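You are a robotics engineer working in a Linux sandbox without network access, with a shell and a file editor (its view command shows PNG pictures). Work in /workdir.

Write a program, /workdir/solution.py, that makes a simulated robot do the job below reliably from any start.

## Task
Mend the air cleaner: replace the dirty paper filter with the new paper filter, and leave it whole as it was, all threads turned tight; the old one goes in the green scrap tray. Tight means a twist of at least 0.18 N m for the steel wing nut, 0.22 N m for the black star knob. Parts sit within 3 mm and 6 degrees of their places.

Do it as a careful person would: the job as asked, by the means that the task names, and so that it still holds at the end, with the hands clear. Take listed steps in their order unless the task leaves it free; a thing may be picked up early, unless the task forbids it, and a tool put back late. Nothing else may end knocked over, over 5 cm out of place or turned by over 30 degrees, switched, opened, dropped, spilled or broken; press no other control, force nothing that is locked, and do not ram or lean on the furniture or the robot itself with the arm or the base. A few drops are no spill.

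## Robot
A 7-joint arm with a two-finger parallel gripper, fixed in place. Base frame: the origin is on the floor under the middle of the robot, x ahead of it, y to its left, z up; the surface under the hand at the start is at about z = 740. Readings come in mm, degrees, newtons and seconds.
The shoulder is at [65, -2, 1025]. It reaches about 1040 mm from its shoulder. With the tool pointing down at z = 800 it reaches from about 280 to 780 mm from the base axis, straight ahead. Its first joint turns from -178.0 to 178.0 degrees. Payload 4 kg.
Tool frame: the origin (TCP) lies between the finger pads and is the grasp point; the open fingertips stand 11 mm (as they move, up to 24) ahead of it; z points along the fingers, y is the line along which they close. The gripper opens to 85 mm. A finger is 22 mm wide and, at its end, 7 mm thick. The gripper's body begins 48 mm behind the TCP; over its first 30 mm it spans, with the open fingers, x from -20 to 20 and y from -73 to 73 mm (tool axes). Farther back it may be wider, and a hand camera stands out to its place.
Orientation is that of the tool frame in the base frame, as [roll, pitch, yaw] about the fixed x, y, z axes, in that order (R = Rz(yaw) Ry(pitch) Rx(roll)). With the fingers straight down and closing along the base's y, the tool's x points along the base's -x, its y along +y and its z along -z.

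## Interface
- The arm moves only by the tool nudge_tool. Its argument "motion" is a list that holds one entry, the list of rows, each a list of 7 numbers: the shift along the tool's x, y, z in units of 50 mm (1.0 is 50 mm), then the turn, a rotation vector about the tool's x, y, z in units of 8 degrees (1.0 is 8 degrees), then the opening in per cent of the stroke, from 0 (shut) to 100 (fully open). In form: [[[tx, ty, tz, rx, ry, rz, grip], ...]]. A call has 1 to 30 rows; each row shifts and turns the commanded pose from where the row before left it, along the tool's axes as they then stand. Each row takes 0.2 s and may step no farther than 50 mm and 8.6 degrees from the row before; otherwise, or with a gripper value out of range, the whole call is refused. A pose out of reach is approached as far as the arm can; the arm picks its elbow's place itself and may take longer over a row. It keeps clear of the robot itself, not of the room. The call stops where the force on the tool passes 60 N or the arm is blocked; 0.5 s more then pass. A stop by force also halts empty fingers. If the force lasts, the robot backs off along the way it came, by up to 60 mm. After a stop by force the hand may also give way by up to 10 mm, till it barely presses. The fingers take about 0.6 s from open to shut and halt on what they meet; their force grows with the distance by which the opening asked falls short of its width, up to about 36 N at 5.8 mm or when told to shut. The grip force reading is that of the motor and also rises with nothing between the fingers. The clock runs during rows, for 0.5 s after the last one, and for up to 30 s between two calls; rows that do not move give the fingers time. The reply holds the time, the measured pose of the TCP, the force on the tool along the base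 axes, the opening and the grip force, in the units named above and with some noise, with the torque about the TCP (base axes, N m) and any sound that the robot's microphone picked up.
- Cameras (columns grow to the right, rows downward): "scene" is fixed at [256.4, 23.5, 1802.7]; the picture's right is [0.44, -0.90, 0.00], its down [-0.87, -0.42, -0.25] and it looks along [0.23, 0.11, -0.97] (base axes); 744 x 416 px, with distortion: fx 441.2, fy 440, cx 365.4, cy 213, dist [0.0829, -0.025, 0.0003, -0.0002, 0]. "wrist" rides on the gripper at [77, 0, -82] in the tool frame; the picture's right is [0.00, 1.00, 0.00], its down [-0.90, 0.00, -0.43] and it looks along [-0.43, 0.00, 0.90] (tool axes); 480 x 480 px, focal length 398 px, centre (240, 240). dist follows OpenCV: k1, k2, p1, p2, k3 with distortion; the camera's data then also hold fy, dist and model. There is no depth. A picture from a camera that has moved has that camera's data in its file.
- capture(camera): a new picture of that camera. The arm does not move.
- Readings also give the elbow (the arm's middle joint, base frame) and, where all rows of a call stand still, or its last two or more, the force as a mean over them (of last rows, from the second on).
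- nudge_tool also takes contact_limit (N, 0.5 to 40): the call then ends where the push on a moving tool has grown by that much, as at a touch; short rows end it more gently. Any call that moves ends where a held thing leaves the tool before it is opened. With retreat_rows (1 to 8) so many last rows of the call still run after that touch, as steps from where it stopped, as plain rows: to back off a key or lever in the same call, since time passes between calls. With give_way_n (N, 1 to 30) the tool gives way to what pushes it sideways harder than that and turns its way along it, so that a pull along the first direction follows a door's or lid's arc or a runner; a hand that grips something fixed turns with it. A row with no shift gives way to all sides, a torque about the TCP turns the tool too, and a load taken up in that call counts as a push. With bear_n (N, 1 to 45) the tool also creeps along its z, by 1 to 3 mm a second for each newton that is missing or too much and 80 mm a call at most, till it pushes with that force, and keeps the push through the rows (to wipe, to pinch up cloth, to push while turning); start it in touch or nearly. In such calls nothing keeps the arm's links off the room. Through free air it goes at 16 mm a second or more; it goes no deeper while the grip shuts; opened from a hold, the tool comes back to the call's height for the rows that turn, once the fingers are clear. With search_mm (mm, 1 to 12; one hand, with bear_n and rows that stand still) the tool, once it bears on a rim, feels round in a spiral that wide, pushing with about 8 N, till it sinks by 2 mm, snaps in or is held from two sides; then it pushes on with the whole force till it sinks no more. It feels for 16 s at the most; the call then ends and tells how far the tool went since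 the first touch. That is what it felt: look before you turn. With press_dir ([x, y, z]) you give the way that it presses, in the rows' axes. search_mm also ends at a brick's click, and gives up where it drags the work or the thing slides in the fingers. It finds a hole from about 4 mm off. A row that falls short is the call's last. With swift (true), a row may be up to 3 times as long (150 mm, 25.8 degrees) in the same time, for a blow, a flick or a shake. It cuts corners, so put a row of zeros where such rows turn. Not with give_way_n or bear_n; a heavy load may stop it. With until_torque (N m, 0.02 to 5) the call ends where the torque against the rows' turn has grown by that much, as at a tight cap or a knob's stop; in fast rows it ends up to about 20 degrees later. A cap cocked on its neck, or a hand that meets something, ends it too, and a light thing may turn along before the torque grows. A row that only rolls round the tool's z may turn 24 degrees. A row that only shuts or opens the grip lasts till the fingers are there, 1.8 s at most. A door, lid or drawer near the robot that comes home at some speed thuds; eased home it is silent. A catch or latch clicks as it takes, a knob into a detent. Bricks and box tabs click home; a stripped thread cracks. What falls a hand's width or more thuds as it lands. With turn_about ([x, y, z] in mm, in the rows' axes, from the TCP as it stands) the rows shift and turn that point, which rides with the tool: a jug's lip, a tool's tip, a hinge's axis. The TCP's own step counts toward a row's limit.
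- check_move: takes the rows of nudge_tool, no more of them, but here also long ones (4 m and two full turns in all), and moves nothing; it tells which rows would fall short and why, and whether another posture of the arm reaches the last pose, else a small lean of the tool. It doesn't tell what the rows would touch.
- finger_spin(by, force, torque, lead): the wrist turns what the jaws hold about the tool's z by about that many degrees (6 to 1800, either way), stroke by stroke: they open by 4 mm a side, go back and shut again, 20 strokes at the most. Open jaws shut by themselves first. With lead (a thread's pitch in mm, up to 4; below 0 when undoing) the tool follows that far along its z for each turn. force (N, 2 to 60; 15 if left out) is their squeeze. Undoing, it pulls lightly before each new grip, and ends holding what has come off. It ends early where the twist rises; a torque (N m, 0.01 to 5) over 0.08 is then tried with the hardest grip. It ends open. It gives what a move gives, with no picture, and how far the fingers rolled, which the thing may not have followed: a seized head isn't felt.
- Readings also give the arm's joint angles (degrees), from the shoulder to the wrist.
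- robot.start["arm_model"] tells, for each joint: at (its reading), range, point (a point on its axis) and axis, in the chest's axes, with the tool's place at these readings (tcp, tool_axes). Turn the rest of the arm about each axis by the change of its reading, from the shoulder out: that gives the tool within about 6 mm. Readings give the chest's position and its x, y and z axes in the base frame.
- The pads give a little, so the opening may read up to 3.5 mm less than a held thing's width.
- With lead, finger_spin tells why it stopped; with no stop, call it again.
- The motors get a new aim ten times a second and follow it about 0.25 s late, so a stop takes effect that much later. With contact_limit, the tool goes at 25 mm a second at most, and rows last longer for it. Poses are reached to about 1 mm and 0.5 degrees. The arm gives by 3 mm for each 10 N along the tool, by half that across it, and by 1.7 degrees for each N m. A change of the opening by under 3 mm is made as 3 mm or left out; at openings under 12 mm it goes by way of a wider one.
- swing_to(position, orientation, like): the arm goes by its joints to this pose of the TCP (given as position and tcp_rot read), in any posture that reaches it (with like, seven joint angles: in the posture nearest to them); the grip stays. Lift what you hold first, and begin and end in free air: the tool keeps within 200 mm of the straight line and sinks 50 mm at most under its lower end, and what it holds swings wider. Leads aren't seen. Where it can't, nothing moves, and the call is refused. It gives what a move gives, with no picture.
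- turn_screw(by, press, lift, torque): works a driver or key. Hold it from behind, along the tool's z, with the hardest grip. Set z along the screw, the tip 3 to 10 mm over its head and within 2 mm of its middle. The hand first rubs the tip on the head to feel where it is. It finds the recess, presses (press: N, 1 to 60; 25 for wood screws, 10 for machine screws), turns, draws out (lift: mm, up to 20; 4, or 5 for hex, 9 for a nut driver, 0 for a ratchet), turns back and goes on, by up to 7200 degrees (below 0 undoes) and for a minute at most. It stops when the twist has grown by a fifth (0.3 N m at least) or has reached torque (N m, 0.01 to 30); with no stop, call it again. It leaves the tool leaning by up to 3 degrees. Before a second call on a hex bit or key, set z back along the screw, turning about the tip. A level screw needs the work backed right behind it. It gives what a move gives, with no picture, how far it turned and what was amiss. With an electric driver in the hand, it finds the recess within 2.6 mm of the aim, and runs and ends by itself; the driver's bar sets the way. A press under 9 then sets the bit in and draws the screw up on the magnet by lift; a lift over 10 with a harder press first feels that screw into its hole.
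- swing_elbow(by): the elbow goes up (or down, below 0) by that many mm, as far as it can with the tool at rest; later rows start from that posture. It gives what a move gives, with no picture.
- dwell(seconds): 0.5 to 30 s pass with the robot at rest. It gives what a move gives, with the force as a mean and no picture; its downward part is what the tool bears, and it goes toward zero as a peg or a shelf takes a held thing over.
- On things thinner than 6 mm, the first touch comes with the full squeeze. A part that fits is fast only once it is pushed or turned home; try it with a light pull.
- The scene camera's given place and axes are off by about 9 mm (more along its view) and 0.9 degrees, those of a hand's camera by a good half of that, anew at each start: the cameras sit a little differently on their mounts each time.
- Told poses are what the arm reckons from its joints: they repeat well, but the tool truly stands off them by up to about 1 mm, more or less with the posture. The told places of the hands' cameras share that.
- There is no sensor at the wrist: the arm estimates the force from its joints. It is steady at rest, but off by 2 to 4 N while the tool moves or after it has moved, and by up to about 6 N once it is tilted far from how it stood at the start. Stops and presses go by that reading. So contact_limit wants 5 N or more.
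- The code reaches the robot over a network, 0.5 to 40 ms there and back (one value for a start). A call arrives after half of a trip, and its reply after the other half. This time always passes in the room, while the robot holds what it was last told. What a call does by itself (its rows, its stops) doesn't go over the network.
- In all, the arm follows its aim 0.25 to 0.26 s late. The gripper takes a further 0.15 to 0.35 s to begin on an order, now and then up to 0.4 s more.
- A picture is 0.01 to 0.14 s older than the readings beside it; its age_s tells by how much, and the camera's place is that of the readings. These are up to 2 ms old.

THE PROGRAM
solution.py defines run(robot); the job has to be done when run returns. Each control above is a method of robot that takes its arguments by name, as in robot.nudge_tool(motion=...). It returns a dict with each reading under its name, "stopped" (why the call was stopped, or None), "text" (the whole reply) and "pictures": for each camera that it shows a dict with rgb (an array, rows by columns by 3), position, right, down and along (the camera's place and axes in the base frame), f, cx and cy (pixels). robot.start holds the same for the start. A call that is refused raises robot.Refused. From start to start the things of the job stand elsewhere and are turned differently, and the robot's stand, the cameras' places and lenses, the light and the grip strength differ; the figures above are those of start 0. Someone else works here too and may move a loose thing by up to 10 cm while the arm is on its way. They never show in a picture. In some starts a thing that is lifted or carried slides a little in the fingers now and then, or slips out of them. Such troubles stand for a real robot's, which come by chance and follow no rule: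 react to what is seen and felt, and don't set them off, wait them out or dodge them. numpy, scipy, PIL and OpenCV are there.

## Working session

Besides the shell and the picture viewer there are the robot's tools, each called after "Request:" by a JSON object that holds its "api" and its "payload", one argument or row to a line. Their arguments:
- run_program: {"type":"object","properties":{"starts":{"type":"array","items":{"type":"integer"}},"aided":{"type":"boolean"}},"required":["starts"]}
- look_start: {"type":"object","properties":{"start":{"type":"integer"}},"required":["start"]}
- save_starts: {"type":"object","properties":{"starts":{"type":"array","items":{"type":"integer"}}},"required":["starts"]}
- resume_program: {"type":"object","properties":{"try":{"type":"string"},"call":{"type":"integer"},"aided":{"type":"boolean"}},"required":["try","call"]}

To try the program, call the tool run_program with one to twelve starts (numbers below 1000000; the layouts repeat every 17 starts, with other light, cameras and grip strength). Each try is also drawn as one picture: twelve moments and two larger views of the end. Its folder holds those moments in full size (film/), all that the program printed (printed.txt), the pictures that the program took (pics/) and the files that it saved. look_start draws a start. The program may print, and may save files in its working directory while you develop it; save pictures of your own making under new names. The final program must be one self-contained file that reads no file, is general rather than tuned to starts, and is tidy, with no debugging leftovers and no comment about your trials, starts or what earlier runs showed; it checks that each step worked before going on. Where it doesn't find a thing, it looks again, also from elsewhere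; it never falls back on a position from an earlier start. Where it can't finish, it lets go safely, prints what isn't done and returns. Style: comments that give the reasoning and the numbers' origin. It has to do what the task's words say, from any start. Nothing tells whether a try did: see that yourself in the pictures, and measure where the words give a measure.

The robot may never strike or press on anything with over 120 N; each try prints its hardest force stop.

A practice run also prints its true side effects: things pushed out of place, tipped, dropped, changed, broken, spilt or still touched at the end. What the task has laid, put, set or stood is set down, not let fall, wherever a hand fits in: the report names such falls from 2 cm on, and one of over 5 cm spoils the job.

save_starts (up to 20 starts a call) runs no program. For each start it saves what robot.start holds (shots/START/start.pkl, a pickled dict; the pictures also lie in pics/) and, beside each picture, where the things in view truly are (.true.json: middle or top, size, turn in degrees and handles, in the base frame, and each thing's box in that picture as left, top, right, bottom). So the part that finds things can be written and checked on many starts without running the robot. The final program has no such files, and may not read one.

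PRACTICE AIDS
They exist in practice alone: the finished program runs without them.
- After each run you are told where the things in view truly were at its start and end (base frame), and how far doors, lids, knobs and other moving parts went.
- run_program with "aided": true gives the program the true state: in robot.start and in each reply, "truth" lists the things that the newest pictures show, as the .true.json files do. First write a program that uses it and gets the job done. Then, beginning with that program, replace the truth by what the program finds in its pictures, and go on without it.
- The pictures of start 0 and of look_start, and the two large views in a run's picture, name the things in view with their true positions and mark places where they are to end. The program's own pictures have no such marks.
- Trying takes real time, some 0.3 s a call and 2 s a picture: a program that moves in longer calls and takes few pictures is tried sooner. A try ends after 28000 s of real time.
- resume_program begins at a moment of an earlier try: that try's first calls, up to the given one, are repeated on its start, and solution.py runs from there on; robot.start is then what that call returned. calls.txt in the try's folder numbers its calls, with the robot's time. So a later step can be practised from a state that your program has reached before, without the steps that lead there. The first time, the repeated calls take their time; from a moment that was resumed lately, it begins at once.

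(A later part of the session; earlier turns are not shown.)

```bash
cd /workdir && cat dev/src/a_vision.py
```

```text
"""Replace the paper filter of the air cleaner.

The cleaner is a stack on one upright stud: paper filter, foam sleeve, retainer,
wing nut, cover, star knob. It is stripped from the top, each part being stood on a
free patch of the bench, and built up again around the new filter.

All places come from the wrist camera, by fitting the parts' outlines to the edges in
its pictures. The parts have only about 0.5 mm of play on the stud, so the camera's
mount is first calibrated on the cleaner itself, and each part is looked at again
before it is gripped, in the hand, and after it is let go. A part that is not where
it should be is searched for in every attitude and set upright, and its step begins again.

Units are mm, degrees, N and N m. Heights of parts count from the bench top. The sizes
of the parts and fingers were measured in calibrated pictures of the wrist camera.
"""
from contextlib import suppress
from dataclasses import dataclass
from functools import cached_property
from itertools import product

import cv2
import numpy as np
from scipy.spatial.transform import Rotation

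UP = np.array([0.0, 0.0, 1.0])
NO_LINES = np.zeros((0, 6))


# ---------------------------------------------------------------- geometry

def rotation(vector):
    """The matrix of a rotation vector given in degrees."""
    return Rotation.from_rotvec(vector, degrees=True).as_matrix()


def tool_axes(yaw, pitch=0.0, bank=0.0):
    """Fingers down. At yaw 0 the camera is on the -x side and the jaws close along y;
    pitch swings the fingertips away from the camera's side, bank swings them sideways."""
    return Rotation.from_euler("ZXY", [yaw, bank, -pitch], degrees=True).as_matrix() @ np.diag([-1.0, 1.0, -1.0])


def way_out(axes):
    """The steepest way up on which the open fingers clear what is between them."""
    return unit(UP - axes[2, 1] * axes[:, 1])


def bearing(vector):
    return float(np.degrees(np.arctan2(vector[1], vector[0])))


def polar(radius, degrees):
    angle = np.radians(degrees)
    return np.stack([radius * np.cos(angle), radius * np.sin(angle)], -1)


def nearest(angle, period, to):
    """The one of angle + k * period that lies nearest to `to`."""
    return angle + period * round((to - angle) / period)


def unit(vectors):
    return vectors / np.maximum(np.linalg.norm(vectors, axis=-1, keepdims=True), 1e-9)


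def apart(a, b):
    """Horizontal distance."""
    return float(np.hypot(a[0] - b[0], a[1] - b[1]))


def best(poses):
    return max(poses, key=lambda pose: pose.score)


def grid(reach, step):
    """Horizontal offsets that fill a square."""
    ticks = step * np.arange(-round(reach / step), round(reach / step) + 1)
    x, y = np.meshgrid(ticks, ticks)
    return np.c_[x.ravel(), y.ravel(), np.zeros(x.size)]


def fingertip(opening):
    """How far the fingertips stand ahead of the TCP; they swing forward as they shut."""
    return float(np.interp(opening, [17, 30, 42, 55, 68, 85], [24.1, 23.6, 22.3, 20.2, 16.7, 10.9]))


# ---------------------------------------------------------------- shapes

def trace(corners, spacing=3.0):
    """Points along a polyline, each with its direction: rows of six numbers."""
    rows = []
    for a, b in zip(np.array(corners, float), np.array(corners, float)[1:]):
        count = max(1, round(np.linalg.norm(b - a) / spacing))
        rows += [[*(a + (b - a) * (i + 0.5) / count), *unit(b - a)] for i in range(count)]
    return np.array(rows)


def ring(radius, height):
    angles = np.linspace(0, 360, int(np.clip(2 * radius, 16, 56)), endpoint=False)
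    return np.c_[polar(radius, angles), 0 * angles + height, polar(1, angles + 90), 0 * angles]


class Shape:
    """A body of revolution about z, with its origin in the middle of its foot.

    profile: (radius, height) from the foot upward; rings: the circles that show as edges;
    skin: circles on the surface that has the given colour; under: the radii of further rings
    that show only from below; period: the turn after which it looks the same (0 if round).
    """
    period = 0

    def __init__(self, profile, rings, colour=None, skin=(), under=()):
        self.profile = np.array(profile, float)
        self.lines = np.vstack([NO_LINES, *(ring(*circle) for circle in rings)])
        self.under = np.vstack([NO_LINES, *(ring(radius, 0) for radius in under)])
        self.colour = colour
        self.skin = np.vstack([NO_LINES, *(ring(*circle)[::3] for circle in skin)])[:, :3]
        self.radius, self.height = self.profile.max(0)

    @cached_property
    def cloud(self):
        return np.vstack([self.lines, *(ring(*circle) for circle in self.profile)])[:, :3]

    def support(self, pose):
        """The point under the middle of the posed shape, level with its lowest point."""
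        return np.array([*pose.to_base(self.height / 2 * UP)[:2], pose.to_base(self.cloud)[:, 2].min()])

    def contains(self, points):
        radius = np.interp(points[..., 2], self.profile[:, 1], self.profile[:, 0], 0, 0)
        return np.hypot(points[..., 0], points[..., 1]) < radius - 0.3

    def seen(self, points, eye):
        """Which points the body itself does not hide."""
        steps = np.arange(1.0, 1.5 * self.height + 10, 1.5)
        rays = points[:, None] + unit(eye - points)[:, None] * steps[:, None]
        return ~self.contains(rays).any(1)

    def outline(self, eye):
        """The edges that depend on the eye: the two sides of each tall upright wall."""
        rows = [NO_LINES]
        off_axis = np.hypot(eye[0], eye[1])
        for (r, low), (r_above, high) in zip(self.profile, self.profile[1:]):
            if r == r_above and high - low > 30 and off_axis > r + 5:
                for side in (-1, 1):
                    x, y = polar(r, bearing(eye) + side * np.degrees(np.arccos(r / off_axis)))
                    rows.append(trace([(x, y, low + 3), (x, y, high - 3)], 5))
        return np.vstack(rows)

    def edges(self, eye):
        rows = np.vstack([self.lines, self.outline(eye), self.under if eye[2] < 0 else NO_LINES])
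        return rows[self.seen(rows[:, :3], eye)]


class Knob(Shape):
    """Six lobes, one of them along x, from 6.3 to 19.3 mm above the foot of a round hub."""
    period = 60
    HUB = 9.2

    def __init__(self):
        super().__init__([(self.HUB, 0), (self.HUB, 6.2), (17, 6.3), (17, 19.3), (12, 20)], [],
                         "grey", [(4, 20), (10, 20), (11, 6)])

    @staticmethod
    def star(degrees):
        angle = np.radians(6 * degrees)
        return 15.1 + 2.26 * np.cos(angle) - 0.17 * np.cos(2 * angle) - 0.1 * np.cos(3 * angle)

    def contains(self, points):
        x, y, z = np.moveaxis(points, -1, 0)
        radius = np.where(z > 6.6, self.star(np.degrees(np.arctan2(y, x))), self.HUB)
        return (np.hypot(x, y) < radius - 0.3) & (z > 0.3) & (z < 19.0)

    def outline(self, eye):
        """Black on black shows no edge, so only the silhouette counts: those stretches of the
        two rims at which either the wall or the face is turned to the eye, but not both,
        the lines along which the wall turns away, and the hub's end."""
        angles = np.arange(0.0, 360.0, 4.0)
        rim = polar(self.star(angles), angles)
        along = unit(polar(self.star(angles + 0.1), angles + 0.1) - rim)
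        facing = ((eye[:2] - rim) * along[:, ::-1] * [1, -1]).sum(1) > 0
        rims = [np.c_[rim, 0 * angles + z, along, 0 * angles][facing != face_shows]
                for z, face_shows in ((6.3, eye[2] < 6.3), (19.3, eye[2] > 19.3))]
        spacing = 1.0 / max(np.hypot(*unit(eye)[:2]), 0.1)      # as dense in the picture as the rims
        walls = [trace([(*point, 7.5), (*point, 18)], spacing) for point in rim[facing != np.roll(facing, 1)]]
        rows = np.vstack([*rims, *walls, ring(self.HUB, 0)])
        behind = rows[:, None, :3] - unit(eye - rows[:, :3])[:, None] * np.arange(1.0, 30.0)[:, None]
        return rows[~self.contains(behind).any(1)]


class WingNut(Shape):
    """A conical hub with two wings, 2.8 mm thick, along x."""
    period = 180
    WING = np.array([(7.4, 10.0), (9.4, 14.6), (13.5, 16.1), (17.3, 15.1), (18.4, 12.0)])

    def __init__(self):
        super().__init__([(8.4, 0), (7.35, 9.3)], [(8.4, 0), (7.35, 9.3), (4.15, 9.3)], under=[4.15])
        self.radius, self.height = self.WING.max(0)
        crests = [trace([(end * x, side, z) for x, z in self.WING], 1.5)
                  for end in (-1, 1) for side in (-1.4, 1.4)]
        tips = [trace([(end * 18.4, -1.4, 12), (end * 18.4, 1.4, 12)], 1.4) for end in (-1, 1)]
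        self.lines = np.vstack([self.lines, *crests, *tips])

    def contains(self, points):
        x, y, z = np.moveaxis(points, -1, 0)
        crest = np.interp(abs(x), self.WING[:, 0], self.WING[:, 1], 0, 0)
        return super().contains(points) | ((abs(y) < 1.2) & (z < crest - 0.3) & (z > abs(x) - 9.5))


class Cleaner(Shape):
    """The assembled cleaner: its dish and cover on a plate that is 6 mm thick."""
    period = 180
    PLATE = (39.6, 61.4)        # half its sides

    def __init__(self):
        super().__init__(
            [(20, 0), (21, 45.9), (40, 46), (40, 56), (36.2, 56.1), (36.2, 131.5), (33.15, 137.85),
             (21.2, 140.8), (21.2, 152.4), (19.7, 154), (15, 154.1), (17, 174)],
            [(40, 46), (33.15, 137.85), (19.7, 154)], "red", [(28, 139.5), (35, 135), (36.2, 122)])

    def outline(self, eye):
        """Of a side of the plate that faces the eye, the lower edge is the outline."""
        corners = np.array([(1, 1), (-1, 1), (-1, -1), (1, -1), (1, 1)]) * self.PLATE
        rows = [super().outline(eye)]
        for a, b in zip(corners, corners[1:]):
            z = 0 if (eye[:2] - (a + b) / 2) @ (a + b) > 0 else 6
            rows.append(trace([(*a, z), (*b, z)], 6))
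        return np.vstack(rows)


class Tray(Shape):
    """An open box whose rim is 127 x 117 mm, 35 mm up."""
    period = 180

    def __init__(self):
        super().__init__([(82, 0), (82, 35)], [(82, 35)], "green", [(20, 4), (38, 4), (54, 30)])
        sides = [[(-52, 58.5 * s, 34), (52, 58.5 * s, 34)] for s in (-1, 1)]
        sides += [[(63.5 * s, -47, 34), (63.5 * s, 47, 34)] for s in (-1, 1)]
        self.lines = np.vstack([trace(side, 6) for side in sides])

    def contains(self, points):
        return np.zeros(points.shape[:-1], bool)

    def outline(self, eye):
        return NO_LINES


def paper_filter(colour):
    return Shape([(29.1, 0), (29.1, 3.9), (21, 4), (21.1, 51.8), (22.2, 51.9), (22.2, 54.5), (20.75, 56)],
                 [(29.1, 3.9), (22.2, 51.9), (20.75, 56), (4.5, 56)],
                 colour, [(10, 56), (17, 56), (26, 4), (20, 0)], under=[29.1, 4.5])


# ---------------------------------------------------------------- pictures

@dataclass
class Pose:
    """Where a shape stands: the middle of its foot, its turn about its own axis, and the
    tilt of that axis as a rotation vector. `score` is the share of its edges that showed."""
    foot: np.ndarray
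    yaw: float = 0.0
    tilt: tuple = (0.0, 0.0, 0.0)
    score: float = 0.0

    @classmethod
    def of(cls, foot, axes):
        tilt = np.array([*polar(bearing((axes[2, 2], np.hypot(*axes[:2, 2]))), bearing(axes[:, 2]) + 90), 0])
        return cls(foot, bearing(rotation(tilt).T @ axes[:, 0]), tilt)

    @cached_property
    def axes(self):
        return rotation(self.tilt) @ rotation([0, 0, self.yaw])

    @property
    def lean(self):
        return float(np.linalg.norm(self.tilt))

    def to_base(self, points):
        return points @ self.axes.T + self.foot

    def to_own(self, points):
        return (points - self.foot) @ self.axes


class Camera:
    """What is learnt about the wrist camera during a run."""

    def __init__(self):
        self.mount = np.zeros(6)    # its true shift and turn from the told place, in its own axes
        self.margin = 7.0           # how well the fingers' place in the picture is known
        self.wood = None            # the bench's chroma, against which the colour cast is taken out


class Picture:
    def __init__(self, reading, camera):
        data = reading["pictures"]["wrist"]
        self.camera = camera
        self.rgb = np.asarray(data["rgb"], np.float32)
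        self.smooth = cv2.GaussianBlur(self.rgb, (0, 0), 0.8)
        self.size = np.array(self.rgb.shape[1::-1])
        self.focal, self.centre = data["f"], np.array([data["cx"], data["cy"]]) - 0.5
        self.told_eye = np.array(data["position"], float)
        self.told_axes = np.array([data["right"], data["down"], data["along"]], float).T
        self.tcp = np.array(reading["position"], float)
        self.tool = Rotation.from_euler("xyz", reading["tcp_rot"], degrees=True).as_matrix()
        self.opening = reading["gripper_width"]
        self.covered = self.finger_mask()

    @property
    def eye(self):
        return self.told_eye + self.told_axes @ self.camera.mount[:3]

    def project(self, points):
        local = (points - self.eye) @ (self.told_axes @ rotation(self.camera.mount[3:]))
        return local[..., :2] / np.maximum(local[..., 2:], 1.0) * self.focal + self.centre

    def hull(self, points):
        mask = np.zeros(self.rgb.shape[:2], np.uint8)
        pixels = np.clip(self.project(points), -5000, 5000).astype(np.int32)
        return cv2.fillConvexPoly(mask, cv2.convexHull(pixels), 1) > 0

    def finger_mask(self):
        """Each finger as two boxes, pad and links; the picture's border counts as covered too."""
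        mask = np.ones(self.rgb.shape[:2], bool)
        mask[3:-3, 3:-3] = False
        half, tip, m = self.opening / 2, fingertip(self.opening), self.camera.margin
        boxes = [((-11 - m, 11 + m), (half - m, half + 14 + m), (tip + m, tip - 40)),
                 ((-18 - m, 18 + m), (half + 5 - m, 80), (tip - 24 + m, -45))]
        for side in (-1, 1):
            for xs, ys, zs in boxes:
                corners = np.array([(x, side * y, z) for x in xs for y in ys for z in zs])
                mask |= self.hull(corners @ self.tool.T + self.tcp)
        return mask

    def hide(self, shape, pose):
        """Count a held part as covered, with room for it to have slid."""
        cloud = pose.to_base(1.1 * shape.cloud)
        self.covered |= self.hull(np.vstack([cloud, cloud - 10 * UP]))

    def index(self, pixels):
        """Rows and columns of the pixels; what lies outside lands on the covered border."""
        whole = np.clip(np.rint(pixels), 0, self.size - 1).astype(int)
        return whole[..., 1], whole[..., 0]

    @cached_property
    def chroma(self):
        """log(red / green) and log(blue / green), which a shadow leaves nearly unchanged."""
        logs = np.log(cv2.GaussianBlur(self.rgb, (0, 0), 1.5) + 4)
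        return logs[..., ::2] - logs[..., 1:2]

    @cached_property
    def colours(self):
        """Against the wood, red parts read about (1, 0), the foam (0, -1), the tray
        (-0.5, -0.05) and anything grey (-0.2, 0.18); the limits lie about half way."""
        red, blue = np.moveaxis(self.chroma - self.camera.wood, -1, 0)
        green = (red < -0.28) & (red + blue < -0.25)
        return {"red": red > 0.25,
                "yellow": (blue < -0.35) & (abs(red) < 0.25),
                "green": green,
                "grey": (blue - red > 0.16) & (blue < 0.45) & ~green,
                "wood": (abs(blue - red) < 0.2) & (abs(blue + red) < 0.14)}

    @cached_property
    def gradient(self):
        return [cv2.Sobel(self.smooth, cv2.CV_32F, *order) / 8 for order in ((1, 0), (0, 1))]

    @cached_property
    def grain(self):
        """The slope that counts as an edge: well over the median, which is noise and wood grain."""
        return max(2.5, 2.5 * float(np.median(np.linalg.norm(self.gradient[0][::4, ::4], axis=2))))

    @cached_property
    def edge_maps(self):
        """For eight directions of the normal: how clear an edge lies within two pixels."""
        dx, dy = self.gradient
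        xx, xy, yy = (dx * dx).sum(2), (dx * dy).sum(2), (dy * dy).sum(2)
        slopes = [np.sqrt(np.maximum(c * c * xx + 2 * c * s * xy + s * s * yy, 0))
                  for c, s in polar(1, np.arange(8) * 22.5).astype(np.float32)]
        maps = []
        for k in range(8):
            excess = np.maximum(slopes[k] - 1.5 * slopes[k - 4] - self.grain / 2, 0)
            clear = cv2.dilate(excess / (excess + 2 * self.grain), np.ones((3, 3), np.uint8))
            maps.append(np.where(self.covered, 0.2, cv2.GaussianBlur(clear, (0, 0), 0.8)))
        return np.array(maps, np.float32)

    def drawn(self, shape, pose):
        """The shape's visible edge points, their pixels and their normals in the picture."""
        rows = shape.edges(pose.to_own(self.eye))
        pixels = self.project(pose.to_base(rows[:, :3]))
        along = unit(self.project(pose.to_base(rows[:, :3] + 0.1 * rows[:, 3:])) - pixels)
        return rows[:, :3], pixels, along[:, ::-1] * [-1, 1]

    def match(self, shape, pose, reach):
        """For each edge point, the best edge within `reach` pixels along its normal:
        points, edge pixels, normals, weights (0 where there is none)."""
        points, pixels, normals = self.drawn(shape, pose)
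        free = ~self.covered[self.index(pixels)]
        points, pixels, normals = points[free], pixels[free], normals[free]
        if not len(points):
            return points, pixels, normals, np.zeros(0)
        steps = np.arange(-reach - 0.5, reach + 0.6, 0.5)
        probes = (pixels[:, None] + normals[:, None] * steps[:, None]).astype(np.float32)
        dx, dy = (cv2.remap(g, probes, None, cv2.INTER_CUBIC) for g in self.gradient)
        nx, ny = normals.T[:, :, None, None]
        across = np.linalg.norm(dx * nx + dy * ny, axis=2)
        along = np.linalg.norm(dx * ny - dy * nx, axis=2)[:, 1:-1]
        before, slope, after = across[:, :-2], across[:, 1:-1], across[:, 2:]
        peak = (slope >= before) & (slope > after) & (slope > self.grain) & (slope > 1.4 * along)
        strength = peak * slope / (slope + 3 * self.grain)
        chosen = np.arange(len(points)), np.argmax(strength * np.exp(-0.5 * (steps[1:-1] / reach) ** 2), 1)
        bend = np.minimum(before - 2 * slope + after, -1e-6)[chosen]
        shift = steps[1:-1][chosen[1]] + peak[chosen] * 0.25 * (before - after)[chosen] / bend
        return points, pixels + normals * shift[:, None], normals, strength[chosen]

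    def score(self, shape, pose):
        """The share of the shape's edge points that have an edge within about a pixel, less if
        the colour is wrong. Hidden points count a little, so a mere corner cannot score well."""
        weights = self.match(shape, pose, 1.0)[3]
        hidden = len(shape.edges(pose.to_own(self.eye))) - len(weights)
        share = (weights > 0).sum() / max(len(weights) + 0.3 * hidden, 1)
        return float(share * min(1.0, self.coloured(shape, pose)[0] / 0.5))

    def coloured(self, shape, pose, offsets=np.zeros((1, 3))):
        """The share of the shape's skin that has its colour, for each offset of the pose."""
        skin = pose.to_base(shape.skin[shape.seen(shape.skin, pose.to_own(self.eye))])
        if not shape.colour or not len(skin):
            return np.ones(len(offsets))
        where = self.index(self.project(skin + offsets[:, None]))
        return np.where(self.covered[where], 0.25, self.colours[shape.colour][where]).mean(1)

    def likeness(self, shape, pose, offsets):
        """A quick, coarse score for each offset of the pose."""
        scores, colour = np.zeros(len(offsets)), self.coloured(shape, pose, offsets)
        likely = colour > 0.35
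        if likely.any():
            points, _, normals = self.drawn(shape, pose)
            bins = np.rint(np.arctan2(normals[:, 1], normals[:, 0]) * 8 / np.pi).astype(int) % 8
            where = self.index(self.project(pose.to_base(points) + offsets[likely, None]))
            scores[likely] = self.edge_maps[(bins, *where)].sum(1) / max(len(bins), 1) * np.sqrt(colour[likely])
        return scores

    def search(self, shape, around, reach, yaws=None):
        """The likeliest upright poses of the shape within `reach` of a pose, best first.
        The area is cut into tiles, within which the shape is seen from much the same side."""
        if yaws is None:
            yaws = around.yaw + np.arange(0, max(shape.period, 1), 7.5)
        half = min(reach, 25)
        step = 2.5 * np.linalg.norm(around.foot + shape.height * UP - self.eye) / self.focal
        offsets, found = grid(half, min(step, 3.0)), []
        for middle in around.foot + grid(reach - half, 2 * half):
            if (abs(self.project(middle + shape.height / 2 * UP) - self.centre) > 0.6 * self.size).any():
                continue
            for yaw in yaws:
                scores = self.likeness(shape, Pose(middle, yaw), offsets)
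                if not scores.any():
                    break
                found.append(Pose(middle + offsets[np.argmax(scores)], yaw, score=scores.max()))
        return sorted(found, key=lambda pose: -pose.score)

    def refine(self, shape, pose, height=0.01, sideways=5.0):
        """Fit the pose to the edges. The arguments say how far it may be off in height and sideways."""
        def posed(x):
            return [(self, shape, Pose(pose.foot + x[:3], pose.yaw + x[3], pose.tilt))]
        x = fit(posed, np.zeros(4), [sideways, sideways, height, 10 if shape.period else 0.01])
        fitted = posed(x)[0][2]
        fitted.score = self.score(shape, fitted)
        return fitted

    def find(self, shape, around, reach, yaws=None, **freedom):
        """The best fitting pose near `around`; its score tells whether it is the real thing."""
        fits = [self.refine(shape, pose, **freedom) for pose in self.search(shape, around, reach, yaws)[:3]]
        return best([Pose(around.foot, around.yaw), *fits])


def fit(posed, start, spread, reaches=(4, 3, 2, 1.5)):
    """Robust Gauss-Newton fit of parameters x, where posed(x) lists (picture, shape, pose).
    `spread` is how far each parameter is expected to lie from `start`."""
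    x, prior = np.array(start, float), 0.25 / np.square(spread)
    for reach in reaches:
        matches = [picture.match(shape, pose, reach) for picture, shape, pose in posed(x)]
        strength = np.concatenate([match[3] for match in matches])

        def misses(values):
            return np.concatenate([
                ((picture.project(pose.to_base(points)) - pixels) * normals).sum(1)
                for (picture, _, pose), (points, pixels, normals, _) in zip(posed(values), matches)])

        first = misses(x)
        slopes = np.array([(misses(x + 0.01 * e) - first) / 0.01 for e in np.eye(len(x))]).T
        step = np.zeros(len(x))
        for _ in range(4):
            weights = strength / (1 + (2.5 * (first + slopes @ step) / reach) ** 2)
            step = -np.linalg.solve(slopes.T @ (weights[:, None] * slopes) + np.diag(prior),
                                    slopes.T @ (weights * first) + prior * (x - start))
        x = x + step
    posed(x)
    return x


def attitudes(shape, most):
    """Yaws and tilts up to a lean of `most`, so close that any edge is within 3 mm of one."""
    step = np.clip(np.degrees(6 / np.hypot(shape.radius, shape.height / 2)), 7, 20)
    for lean in np.linspace(0, most, round(most / step) + 1):
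        for way in np.linspace(0, 360, max(1, round(360 * np.sin(np.radians(lean)) / step)), endpoint=False):
            for yaw in np.arange(0, max(shape.period, 1), step):
                yield yaw, (*polar(lean, way), 0.0)


def triangulate(pictures, shape, place, offsets, most):
    """The pose, in any attitude, that best fits pictures from several sides.
    The shape's support is tried at each offset from a place."""
    found = []
    for yaw, tilt in attitudes(shape, most):
        pose = Pose(place - shape.support(Pose(np.zeros(3), yaw, tilt)), yaw, tilt)
        scores = sum(picture.likeness(shape, pose, offsets) for picture in pictures)
        found.append(Pose(pose.foot + offsets[np.argmax(scores)], yaw, tilt, scores.max()))

    def refine(pose):
        def posed(x):
            axes = rotation(x[3:]) @ pose.axes
            moved = Pose.of(pose.foot + x[:3] + (pose.axes - axes)[:, 2] * shape.height / 2, axes)
            return [(picture, shape, moved) for picture in pictures]
        fitted = posed(fit(posed, np.zeros(6), [5, 5, 5, 8, 8, 8], reaches=(6, 4, 3, 2, 1.5)))[0][2]
        # The worst view is left out, since something may stand in its way. A pose that had to
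        # leave its support counts for less: upside down in mid-air, the knob looks just the same.
        lifted = abs(shape.support(fitted)[2] - shape.support(pose)[2])
        scores = sorted(picture.score(shape, fitted) for picture in pictures)
        fitted.score = float(np.mean(scores[1:]) - 0.03 * max(lifted - 2, 0))
        return fitted

    return best(map(refine, sorted(found, key=lambda pose: -pose.score)[:8]))


def label_bearing(pictures, foot):
    """Which way the cover's white label faces, from pictures all round. The label spans
    96 degrees of the red wall, from 28 to 62 mm above the foot."""
    angles = np.arange(0.0, 360.0, 0.5)
    wall = foot + np.array([np.c_[polar(36.2, angles), 0 * angles + z] for z in range(34, 58, 4)])
    white = np.zeros(len(angles))
    for picture in pictures:
        where = picture.index(picture.project(wall))
        in_view = ~picture.covered[where] & (np.cos(np.radians(angles - bearing(picture.eye - foot))) > 0.64)
        white += (in_view * np.where(picture.colours["red"][where], -1, 1)).sum(0)
    off_middle = abs((angles[:, None] - angles + 180) % 360 - 180)
    return float(angles[np.argmax(np.clip(51 - off_middle, 0, 6) @ white)])
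```

```bash
cd /workdir && cat dev/src/b_parts.py
```

```text
# ---------------------------------------------------------------- the parts

TRAY_FLOOR = 4.0
STUD_TOP = 162.6
LOWEST_HAND = STUD_TOP - 47     # over the stud: the palm is 48 mm behind the TCP
SURE = 0.55                     # parts that are there score 0.65 and more, chance fits under 0.4


@dataclass(eq=False)
class Part:
    name: str
    shape: Shape
    seat: float = 0.0       # height of its foot in the assembled cleaner
    hold: float = 0.0       # height of the TCP over its foot when it is gripped
    width: float = 0.0      # what the gripper reads on it
    opening: float = 0.0    # the opening with which the fingers go round it
    entry: float = STUD_TOP     # height of its foot where it first meets something on the way down
    soft: bool = False
    # For the threaded parts:
    lead: float = 0.0       # the thread's pitch
    thread: float = 0.0     # height of its foot where the thread begins
    stroke: float = 0.0     # how far it is undone in one grip: a multiple of its period
    across: float = 0.0     # the hand's yaw against the part's when it is carried
    firm: float = 0.0       # what the gripper reads in the grip for torque, at the part's own yaw


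CLEANER = Cleaner()
TRAY = Part("scrap tray", Tray())

# The filters and the foam are held as far down as LOWEST_HAND allows at their seats.
# The small parts are held with the fingertips just above their feet.
KNOB = Part("star knob", Knob(), seat=154, hold=28, width=29.4, opening=46,
            lead=1.0, thread=160.4, stroke=240, firm=29.4)
COVER = Part("cover", Shape(
    [(36.2, 0), (36.2, 81.5), (33.15, 87.85), (21.2, 90.8), (21.2, 102.4), (19.7, 104)],
    [(36.2, 0), (33.15, 87.85), (21.2, 90.8), (21.2, 102.4), (19.7, 104), (3.7, 104)],
    "red", [(12, 104), (28, 89.5), (36.2, 70)]), seat=50, hold=72, width=71.5, opening=85, entry=119)
# Held by its wing tips the nut stays square and centred; for torque the pads take its hub,
# and the wings then bear on them.
NUT = Part("wing nut", WingNut(), seat=119, hold=26.3, width=36.5, opening=48,
           lead=1.25, thread=128, stroke=180, across=90, firm=14.3)
RETAINER = Part("retainer", Shape(
    [(29.1, 0), (29.1, 1.8), (13.2, 1.9), (13.2, 11.8), (12, 13)], [(29.1, 1.8), (12, 13), (4.4, 13)],
    "grey", [(8, 13), (19, 2), (25, 2), (19, 0)], under=[29.1, 4.4]), seat=106, hold=28, width=25.3, opening=46)
FOAM = Part("foam sleeve", Shape(
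    [(29.3, 0), (29.3, 49.9), (28.4, 51)], [(29.3, 0.8), (28.4, 51), (24.1, 51)],
    "yellow", [(26.3, 51), (29.3, 40), (29.3, 20)], under=[24.1]),
    seat=54, hold=62.5, width=56, opening=76, entry=106, soft=True)
DIRTY = Part("dirty filter", paper_filter(None), seat=50, hold=67, width=43.7, opening=64)
NEW = Part("new filter", paper_filter("red"), seat=50, hold=67, width=43.4, opening=64)
STACK = (FOAM, RETAINER, NUT, COVER, KNOB)      # what goes over the filter, in that order

# The foam is only nipped, by 6 mm, so that it stays round enough to go over the filter. Without
# the filter inside, it then bears barely 2 N and may creep down by a millimetre a second,
# so from the bench it is taken deeper.
FOAM_NIP = 52.5
FOAM_DEEP_HOLD = 48.0
```

```bash
cd /workdir && cat dev/src/c_arm.py
```

```text
# ---------------------------------------------------------------- the arm

class GiveUp(Exception):
    """The job cannot go on."""


class Mishap(Exception):
    """A step went wrong in a way that may be put right: it can be begun again."""


class Arm:
    """Moves in base coordinates. The rows of nudge_tool are steps from the commanded pose,
    so that pose is kept here: `position`, `axes`, and the same as `yaw`, `pitch` and `bank`."""
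    STROKE = 85.3
    LINKS = (420.8, 314.4)  # shoulder to elbow and elbow to wrist, from the arm's model
    TOOL_LENGTH = 309.5     # wrist to TCP
    REACH = 728             # shoulder to wrist with the elbow still a little bent

    def __init__(self, robot):
        self.robot, self.reading = robot, robot.start
        self.shoulder = np.array(robot.start["chest position"]) + [60, 0, 0]
        self.opening = robot.start["gripper_width"]
        self.held = None            # the width of the rigid thing that the fingers hold
        self.position, self.axes = self.tcp, self.tool
        self.yaw = self.pitch = self.bank = 0.0
        self.adrift = False         # whether a stop has left the commanded turn uncertain

    @property
    def tcp(self):
        return np.array(self.reading["position"], float)

    @property
    def tool(self):
        return Rotation.from_euler("xyz", self.reading["tcp_rot"], degrees=True).as_matrix()

    @property
    def true_yaw(self):
        return nearest(bearing(self.tool[:, 1]) - 90, 360, self.yaw)

    @property
    def width(self):
        return self.reading["gripper_width"]

    @property
    def hindrance(self):
        """Why the last move did not arrive; empty if it did. Falling short is not told as a stop."""
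        return self.reading["stopped"] or ("out of reach" if "out of reach" in self.reading["text"] else "")

    def at_height(self, z):
        return np.array([*self.position[:2], z])

    def easy_yaw(self, place):
        """The yaw that puts the last joint in the middle of its range: camera on the far side.
        The joint allows 160 degrees either way from there."""
        return bearing(place[:2] - self.shoulder[:2]) - 180

    def posture(self, position, axes):
        """The joint angles for a pose, with the elbow up and the wrist not turned over."""
        span = position - self.TOOL_LENGTH * axes[:, 2] - self.shoulder
        upper, fore = self.LINKS
        elbow = np.degrees(np.arccos(np.clip((span @ span - upper ** 2 - fore ** 2) / (2 * upper * fore), -1, 1)))
        lean = bearing((span[2], np.hypot(*span[:2]))) - bearing([upper, 0] + polar(fore, elbow))
        forearm = rotation([0, 0, bearing(span)]) @ rotation([0, lean + elbow, 0])
        twist, bend, roll = Rotation.from_matrix(forearm.T @ axes).as_euler("ZYZ", degrees=True)
        return np.array([bearing(span), lean, 0, elbow, -twist, bend, nearest(180 - roll, 360, 0)])

    def reaches(self, position, axes):
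        """Whether the joints stay well inside their ranges, and the wrist stays bent:
        on passing through straight it would turn over."""
        elbow, twist, bend, roll = self.posture(position, axes)[3:]
        return 15 < elbow < 138 and abs(twist) < 110 and 12 < bend < 110 and abs(roll) < 145

    def within_reach(self, position, axes):
        """The position, drawn in toward the robot as far as need be."""
        span = position - self.TOOL_LENGTH * axes[:, 2] - self.shoulder
        excess = np.hypot(*span[:2]) - np.sqrt(self.REACH ** 2 - span[2] ** 2)
        return position - max(excess, 0) * unit(span * [1, 1, 0])

    def raised(self, z):
        """The nearest place to the present one that is at least at a height."""
        return self.within_reach(self.at_height(max(self.position[2], z)), self.axes)

    def swing(self, position, yaw, pitch, bank=0.0):
        """Go to a pose by the joints, ending in the plain posture. The tool may sag by 50 mm on the way."""
        origin, axes = (self.position, self.axes, self.yaw, self.pitch), tool_axes(yaw, pitch, bank)
        angles = Rotation.from_matrix(axes).as_euler("xyz", degrees=True)
        try:
            self.reading = self.robot.swing_to(position=position.tolist(), orientation=angles.tolist(),
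                                               like=self.posture(position, axes).tolist())
        except self.robot.Refused as refusal:
            raise Mishap(f"a swing was refused: {refusal}") from refusal
        self.position, self.axes, self.yaw, self.pitch, self.bank = position, axes, yaw, pitch, bank
        self.adrift = False
        if self.take_stock(*origin):
            raise Mishap(f"a swing did not arrive: {self.hindrance}")

    def settle(self):
        """Each roll takes the elbow a little to the side, and in the end a joint would reach its
        stop. And a degree of error in the commanded turn would send a long move 5 mm astray.
        So raise the elbow again, and make the pose exact by a swing to where the tool already is."""
        if abs(self.reading["joint angles"][2]) > 35:
            self.reading, self.adrift = self.robot.swing_elbow(by=400), True
        if self.adrift and self.reaches(self.position, self.axes):
            self.swing(self.position, self.yaw, self.pitch)

    def row(self, position, yaw, pitch):
        """The row that steps to a pose. The robot rounds rows to 0.1 mm and 0.01 degrees;
        doing so here lets the next row make up for it."""
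        shift = np.round(self.axes.T @ (position - self.position), 1)
        turn = Rotation.from_matrix(self.axes.T @ tool_axes(yaw, pitch, self.bank)).as_rotvec(degrees=True)
        if abs(turn[2]) > 8.5:      # only a pure roll may be that long
            shift[:], turn[:2] = 0, 0
        elif np.linalg.norm(turn) > 8.5:
            turn = 8.5 * unit(turn)
        turn = np.round(turn, 2)
        self.position, self.axes = self.position + self.axes @ shift, self.axes @ rotation(turn)
        self.yaw, self.pitch = yaw, pitch
        return [*(shift / 50).tolist(), *(turn / 8).tolist(), 100 * self.opening / self.STROKE]

    def follow(self, poses, **limits):
        """Go through up to 30 poses (position, yaw, pitch), one row each. Gives the reason of a stop."""
        origin = self.position, self.axes, self.yaw, self.pitch
        try:
            self.reading = self.robot.nudge_tool(motion=[[self.row(*pose) for pose in poses]], **limits)
        except self.robot.Refused as refusal:
            self.position, self.axes, self.yaw, self.pitch = origin
            raise Mishap(f"a move was refused: {refusal}") from refusal
        return self.take_stock(*origin)

    def take_stock(self, position, axes, yaw, pitch):
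        """See what came of a move that began at the given pose. After a stop the commanded pose
        lies on the rows' line, as far as the tool got, or, as the reply tells, at the measured pose."""
        if self.hindrance:
            on_line = "row's line" in self.hindrance
            line = unit(self.position - position)
            self.position = position + line * ((self.tcp - position) @ line) if on_line else self.tcp
            if not on_line or not np.allclose(axes, self.axes, atol=2e-3):
                self.yaw = nearest(self.true_yaw, 360, (yaw + self.yaw) / 2)
                if abs(pitch - self.pitch) > 0.01:
                    self.pitch = float(np.degrees(np.arcsin(-self.tool[2, 0])))
                self.axes, self.adrift = self.tool, True
        if self.held and (self.width < self.held - 6 or "left the tool" in self.hindrance):
            raise Mishap("it slipped from the fingers")
        return self.hindrance

    def move(self, position=None, yaw=None, pitch=None, stride=40.0, sweep=8.0, **limits):
        """A straight move, in rows of at most `stride` mm and `sweep` degrees (0.2 s each).
        False if the arm was stopped. The nipped foam is held so lightly that it is often
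        reported as having left the tool; such stops are passed over."""
        goal = np.array([*(self.position if position is None else position),
                         self.yaw if yaw is None else yaw, self.pitch if pitch is None else pitch])
        for _ in range(20):
            here = np.array([*self.position, self.yaw, self.pitch])
            way = goal - here
            count = int(np.ceil(max(np.linalg.norm(way[:3]) / stride, np.linalg.norm(way[3:]) / sweep, 0.5)))
            steps = here + way * np.arange(1, count + 1)[:30, None] / count
            stopped = self.follow([(step[:3], step[3], step[4]) for step in steps], **limits)
            if not stopped and count <= 30:
                return True
            if stopped and "left the tool" not in stopped:
                break
        return False

    def go(self, position=None, yaw=None, pitch=None, stride=40.0):
        """A move through free air, which has to arrive."""
        if not self.move(position, yaw, pitch, stride):
            raise Mishap(f"a move did not arrive: {self.hindrance}")

    def roll(self, yaw, sweep=13.0, **limits):
        """Turn about the upright tool's own axis. Faster rows would fling the elbow about."""
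        return self.move(yaw=yaw, sweep=sweep, **limits)

    def feel(self, position, stride=1.5, pitch=None):
        """A slow move that ends at a touch of 6 N. A stop comes 0.25 s late and the arm is as
        stiff as 3.3 N/mm, so 1.5 mm rows add some 6 N more. True if nothing was met. Stretched
        out, the arm reads forces too low; a touch then shows as the tool lagging behind."""
        arrived = self.move(position, pitch=pitch, stride=stride, sweep=1.5, contact_limit=6.0)
        return arrived and np.linalg.norm(self.tcp - position) < 3

    def probe(self, position, stride, pitch=None):
        """As feel(), but a touch counts only if a second try ends at the same place,
        since the force reading sometimes jumps in free air."""
        for _ in range(5):
            before = self.tcp
            if self.feel(position, stride, pitch):
                return True
            if np.linalg.norm(self.tcp - before) < 1.5:
                break
        return False

    def sink(self, position, stride=5.0):
        """A move down to where nothing should be in the way."""
        if not self.probe(position, stride):
            raise Mishap("something was in the hand's way")

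    def relax(self):
        """Stop pushing down."""
        self.move(self.at_height(max(self.position[2], self.tcp[2])))

    def grip(self, opening):
        self.opening, self.held = float(min(opening, self.STROKE)), None
        self.move()
```

```bash
cd /workdir && cat dev/src/d_bench.py dev/src/z_dev.py
```

```text
# ---------------------------------------------------------------- the bench

class Bench:
    """What is known of the work place: its height, the stud, where the parts are, and a map,
    in 10 mm cells, of where bare wood or something unknown was seen."""
    CELL = 10

    def __init__(self, height):
        self.height = height
        self.stud = None            # the pose of the cleaner
        self.stacked = {}           # part -> pose, for parts on the stud
        self.loose = {}             # part -> pose, for parts that stand elsewhere
        x, y = np.meshgrid(np.arange(0, 1100, self.CELL), np.arange(-800, 800, self.CELL))
        self.cells = np.stack([x, y], -1).astype(float)
        self.wood = np.zeros(x.shape, bool)
        self.other = np.zeros(x.shape, bool)

    def on_stud(self, height):
        return self.stud.foot + height * UP

    def distance(self, place):
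        return np.linalg.norm(self.cells - place[:2], axis=2)

    def stand(self, part, pose):
        """Enter a loose part. It accounts for whatever unknown thing was seen there."""
        self.loose[part] = pose
        self.other &= self.distance(pose.foot) > part.shape.radius + 30

    def stack(self, part, pose):
        """Enter a part on the stud, which centres it."""
        self.stacked[part] = Pose(self.on_stud(pose.foot[2] - self.height), pose.yaw)

    def in_tray(self, part):
        """The tray's floor reaches 50 mm from its middle."""
        return part in self.loose and (abs(self.loose[TRAY].to_own(self.loose[part].foot)[:2]) < 45).all()

    def floor(self, points):
        """The height of what lies under points: the cleaner's plate, the tray's floor or the bench."""
        on_plate = (abs(self.stud.to_own(points)[:, :2]) < CLEANER.PLATE).all(1)
        in_tray = (abs(self.loose[TRAY].to_own(points)[:, :2]) < 58).all(1)
        return 6.0 * on_plate + TRAY_FLOOR * in_tray

    def things(self, skip=None):
        """Known things as upright cylinders: x, y, radius, height. The cleaner is two of them."""
        rows = [(*self.stud.foot[:2], 74, 10), (*self.stud.foot[:2], 42, 175)]
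        rows += [(*pose.foot[:2], part.shape.radius, pose.foot[2] - self.height + part.shape.height)
                 for part, pose in self.loose.items() if part is not skip]
        return np.array(rows)

    def sort_cells(self, picture):
        """The cells that a picture shows as wood, and as something that is not a known thing."""
        hidden = picture.covered.copy()
        for x, y, radius, top in self.things():
            rim = ring(radius + 8, self.height)[:, :3] + [x, y, 0]
            hidden |= picture.hull(np.vstack([rim, rim + (top + 5) * UP]))
        where = picture.index(picture.project(np.dstack([self.cells, np.full(self.wood.shape, self.height)])))
        wood = cv2.blur(picture.colours["wood"].astype(np.float32), (7, 7))[where]
        return ~hidden[where] & (wood > 0.6), ~hidden[where] & (wood < 0.3)

    def note(self, picture):
        wood, other = self.sort_cells(picture)
        self.wood |= wood
        self.other |= other

    def still_free(self, picture, place, radius):
        """Whether the wood round a place is still bare. What has come there goes into the map."""
        taken = self.sort_cells(picture)[1] & self.wood
        if (taken & (self.distance(place) < radius)).sum() < 3:
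            return True
        self.wood &= ~taken
        self.other |= taken
        return False

    def strays(self, picture, shape):
        """The middles of the new patches in a picture that lie amid wood and could be the shape:
        from a third of its foot's area to four times the largest part's."""
        least = (shape.profile[0, 0] / self.CELL) ** 2
        wood, other = self.sort_cells(picture)
        count, labels = cv2.connectedComponents(other.astype(np.uint8))
        for patch in (labels == label for label in range(1, count)):
            round_it = cv2.dilate(patch.astype(np.uint8), np.ones((5, 5))).astype(bool) & ~patch
            new = (self.wood | ~self.other)[patch].mean() > 0.5
            if new and least < patch.sum() < 300 and wood[round_it].mean() > 0.3:
                yield np.array([*self.cells[patch].mean(0), self.height])

    def obstacles(self, skip):
        """Known things and unknown patches as cylinders. Nothing is known of a patch's height,
        so it is taken to rise steeply from its border, as the leaning leaflet does."""
        patches = cv2.morphologyEx((self.other & ~self.wood).astype(np.uint8), cv2.MORPH_OPEN, np.ones((3, 3)))
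        depth = self.CELL * cv2.distanceTransform(patches, cv2.DIST_L2, 3)
        near = (depth > 0) & (depth < 140)
        unknown = np.c_[self.cells[near], np.full(near.sum(), 7.0), 20 + 1.6 * depth[near]]
        return np.vstack([self.things(skip), unknown])

    def clearance(self, obstacles, position, axes, opening):
        """The least gap round the hand, as a set of balls in the tool frame: fingertips, links,
        palm, camera and wrist. Only the fingertips may come close to the bench top."""
        balls = [(0, side * y, z, radius) for y, z, radius in (
            (opening / 2 + 3, fingertip(opening) - 10, 11), (opening / 2 + 10, -15, 14), (52, -55, 22))
            for side in (-1, 1)]
        balls = np.array(balls + [(0, 0, -70, 38), (77, 0, -82, 28), (45, 0, -100, 25), (60, 0, -185, 50),
                                  *((0, 0, z, 52) for z in (-130, -200, -260, -310))])
        x, y, z = (balls[:, :3] @ axes.T + position - self.height * UP).T[:, :, None]
        beside = np.maximum(np.hypot(x - obstacles[:, 0], y - obstacles[:, 1]) - obstacles[:, 2], 0)
        gaps = np.hypot(beside, np.maximum(z - obstacles[:, 3], 0)) - balls[:, 3:]
        return float(min(gaps.min(), (z - balls[:, 3:])[2:].min()))

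    def free_spots(self, part, shoulder):
        """Patches of bare wood near the cleaner, each with a cost, that leave the hand room
        on all sides and would still be in reach if the part were pushed by 10 cm."""
        known = self.wood.copy()
        for x, y, radius, _ in self.things(part):
            known |= self.distance([x, y]) < radius + 40
        known = cv2.morphologyEx(known.astype(np.uint8), cv2.MORPH_CLOSE, np.ones((3, 3)))
        room = self.CELL * cv2.distanceTransform(known, cv2.DIST_L2, 3)
        for x, y, radius, top in self.things(part):
            # Beside a tall thing the gripper's body and the camera need room, else just the fingers.
            tall = max(top, part.shape.height) > 60
            room = np.minimum(room, self.distance([x, y]) - radius - (25 if tall else -5))
        out = self.distance(shoulder)
        usable = self.wood & (out > 290) & (out < 590) & (room > part.shape.radius + 25)
        cost = self.distance(self.stud.foot) + 10 * np.maximum(part.shape.radius + 60 - room, 0)
        cost = (cost + np.maximum(390 - out, 0))[usable]
        return [(np.array([*self.cells[usable][i], self.height]), cost[i]) for i in np.argsort(cost)[:160:4]]


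# ======== development logging (not part of the final program)
import pickle, traceback, functools, time as _time
LOG = dict(pics=[], fits=[], truth=[])
_depth = [0]
def _f(v, n=1): return np.round(np.asarray(v, float), n).tolist()
def _say(*a): print('  ' * _depth[0] + ' '.join(str(x) for x in a))
def _name(shape):
    for k, v in globals().items():
        if isinstance(v, Part) and v.shape is shape: return k
    return 'CLEANER'
_TRUTH = dict(KNOB='knob', COVER='cover', NUT='wing nut', RETAINER='retainer', FOAM='foam', DIRTY='dirty', NEW='new paper', TRAY='green scrap')
def _truth(p, name):
    for t in getattr(p, 'truth', None) or []:
        if _TRUTH.get(name, '?') in t['name'] and 'centre' in t: return 'T %s z%s y%s t%s' % (t['centre'][:2], t['foot_top_z'][0], t['yaw'], t['tilt'])
    return ''
def _wrap(cls, name, before=None, after=None, indent=False):
    f = getattr(cls, name)
    @functools.wraps(f)
    def g(self, *a, **k):
        if before: before(self, *a, **k)
        _depth[0] += indent
        try: r = f(self, *a, **k)
        finally: _depth[0] -= indent
        if after: after(self, r, *a, **k)
        return r
    setattr(cls, name, g)
def _arg(a): return a.name if isinstance(a, Part) else _f(a) if isinstance(a, (np.ndarray, float)) and np.size(a) < 4 else '' if isinstance(a, (Pose, Picture, list, Shape, np.ndarray)) else a
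for _n in [n for n, v in vars(Job).items() if callable(v) and n not in ('__init__', 'look', 'travel_height', 'travel', 'held_pose', 'mend', 'lookout', 'let_go', 'grip_point', 'choose_hand', 'close_on', 'suspects', 'see_held', 'look_round', 'look_at', 'check_foam')]:
    _wrap(Job, _n, lambda s, *a, _n=_n, **k: _say('>', _n, *[_arg(x) for x in a], 't=%.0f' % s.arm.reading['clock']),
          lambda s, r, *a, _n=_n, **k: _say('<', _n, r if isinstance(r, (bool, np.bool_)) else _f(r, 2)) if isinstance(r, (bool, np.bool_, tuple, float)) else None, True)
def _looked(job, p, **k):
    p.n = len(LOG['pics']); r = p.raw; p.truth = r.get('truth'); LOG['job'] = job
    LOG['pics'].append({**{k: v for k, v in r.items() if k not in ('pictures', 'text')}, 'cam': {k: v for k, v in r['pictures']['wrist'].items() if k != 'rgb'},
                        'mount': job.camera.mount.copy(), 'margin': job.camera.margin,
                        'grasp': job.grasp and (_name(job.grasp.part.shape), job.grasp.offset.copy(), job.grasp.turn, job.grasp.level),
                        'loose': {_name(q.shape): (v.foot.copy(), v.yaw) for q, v in job.bench.loose.items()}})
_wrap(Picture, '__init__', lambda s, r, c: setattr(s, 'raw', r))
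_wrap(Job, 'look', after=_looked)
_in = [0]
def _fitted(kind):
    def after(p, r, shape, around, *a, **k):
        if kind == 'find': _in[0] -= 1
        if _in[0]: return
        nm = _name(shape); d = p.tool.T @ (r.foot - around.foot)
        _say('#%d' % p.n, kind, nm, _f(r.foot), 'yaw %.1f' % (r.yaw % 360), 'dtool', _f(d, 2), 'dyaw %.1f' % (r.yaw - around.yaw), 'S %.2f' % r.score, _truth(p, nm))
    return after
_wrap(Picture, 'find', lambda *a, **k: _in.__setitem__(0, _in[0] + 1), _fitted('find'))
_wrap(Picture, 'refine', after=_fitted('refine'))
def _heldtruth(arm):
    job = LOG.get('job')
    if not job or not job.grasp: return ''
    nm = _name(job.grasp.part.shape)
    for t in arm.reading.get('truth') or []:
        if _TRUTH[nm] in t['name'] and 'centre' in t:
            return 'H%s t%s y%s' % (_f(arm.tool.T @ (np.array(t['centre']) - arm.tcp)), t['tilt'], t['yaw'])
    return ''
def _moved(arm, poses, **k):
    if arm.reading['clock'] > _CAP: raise SystemError('time cap')
    x = arm.reading; e = Rotation.from_matrix(arm.tool @ arm.axes.T).as_rotvec(degrees=True)
    snd = [l[:90] for l in x['text'].split('\n') if 'sound' in l.lower() or 'hear' in l.lower()]
    _say('. %s y%.1f p%.0f%s' % (x['position'], arm.yaw, arm.pitch, ' b%d' % arm.bank if arm.bank else ''), 'e', _f(arm.tcp - arm.position), '%.1f' % e[2], 'F', x['contact_force'], 'Tz', x['wrist_torque'][2], 'w', x['gripper_width'], x['gripper_force'], 'j7 %.0f' % x['joint angles'][6], _heldtruth(arm),
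         'n%d' % len(poses), *[f'{a[:2]}={b}' for a, b in k.items()], ('STOP ' + x['stopped'][8:70]) if x['stopped'] else ('SHORT ' + x['text'].split('out of reach')[1][35:130]) if arm.hindrance else '', *snd)
_CAP = 3000
_follow = Arm.follow
def _logged_follow(arm, poses, **k):
    try: return _follow(arm, poses, **k)
    finally: _moved(arm, poses, **k)
Arm.follow = _logged_follow
_held = Job.see_held
def _see_held(job):
    _in[0] += 1; r = None
    try:
        r = _held(job); return r
    finally: _in[0] = 0; _say('#%d held' % (len(LOG['pics']) - 1), r if r is None else _f(r, 2), _heldtruth(job.arm))
Job.see_held = _see_held
_tri = triangulate
def triangulate(pictures, shape, place, offsets, most):
    t = _time.time(); r = _tri(pictures, shape, place, offsets, most)
    _say('#%d triangulate' % pictures[0].n, _name(shape), 'at', _f(place), '->', _f(r.foot), 'mid', _f(r.to_base(shape.height / 2 * UP)), 'lean %.0f way %.0f S %.2f' % (r.lean, bearing(r.axes[:, 2]), r.score), '%.0fs' % (_time.time() - t), next(filter(None, (_truth(p, _name(shape)) for p in pictures)), ''))
    return r
_lab = label_bearing
def label_bearing(pictures, foot):
    r = _lab(pictures, foot); _say('label', r, _truth(pictures[0], 'COVER')); return r
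_wrap(Bench, 'still_free', after=lambda s, r, p, *a: _say('#%d still_free' % p.n, r))
_strays = Bench.strays
Bench.strays = lambda s, p, q: list(_strays(s, p, q))
_wrap(Bench, 'strays', after=lambda s, r, p, *a: _say('#%d strays' % p.n, [_f(x[:2], 0) for x in r]))
_wrap(Arm, 'swing', after=lambda s, *a: _say('swung', s.reading['joint angles'], s.reading['clock'], _f(s.tcp - s.position), s.reading['stopped']))
_wrap(Job, 'adjust', after=lambda s, *a, **k: _say('mount', _f(s.camera.mount, 2), 'stud', _f(s.bench.stud.foot, 2), '%.1f' % s.bench.stud.yaw, 'wood', _f(s.camera.wood, 2)))
_run = run
def run(robot):
    try: _run(robot)
    except Exception: print(traceback.format_exc()[-1500:])
    finally:
        job = LOG.pop('job', None)
        if job: LOG.update(wood=job.camera.wood, mount=job.camera.mount, map=(job.bench.wood, job.bench.other), stud=job.bench.stud and job.bench.stud.foot)
        pickle.dump(LOG, open('log.pkl', 'wb'))
        print(' ' * 2000)
        print('END', job and job.arm.reading['clock'])
```

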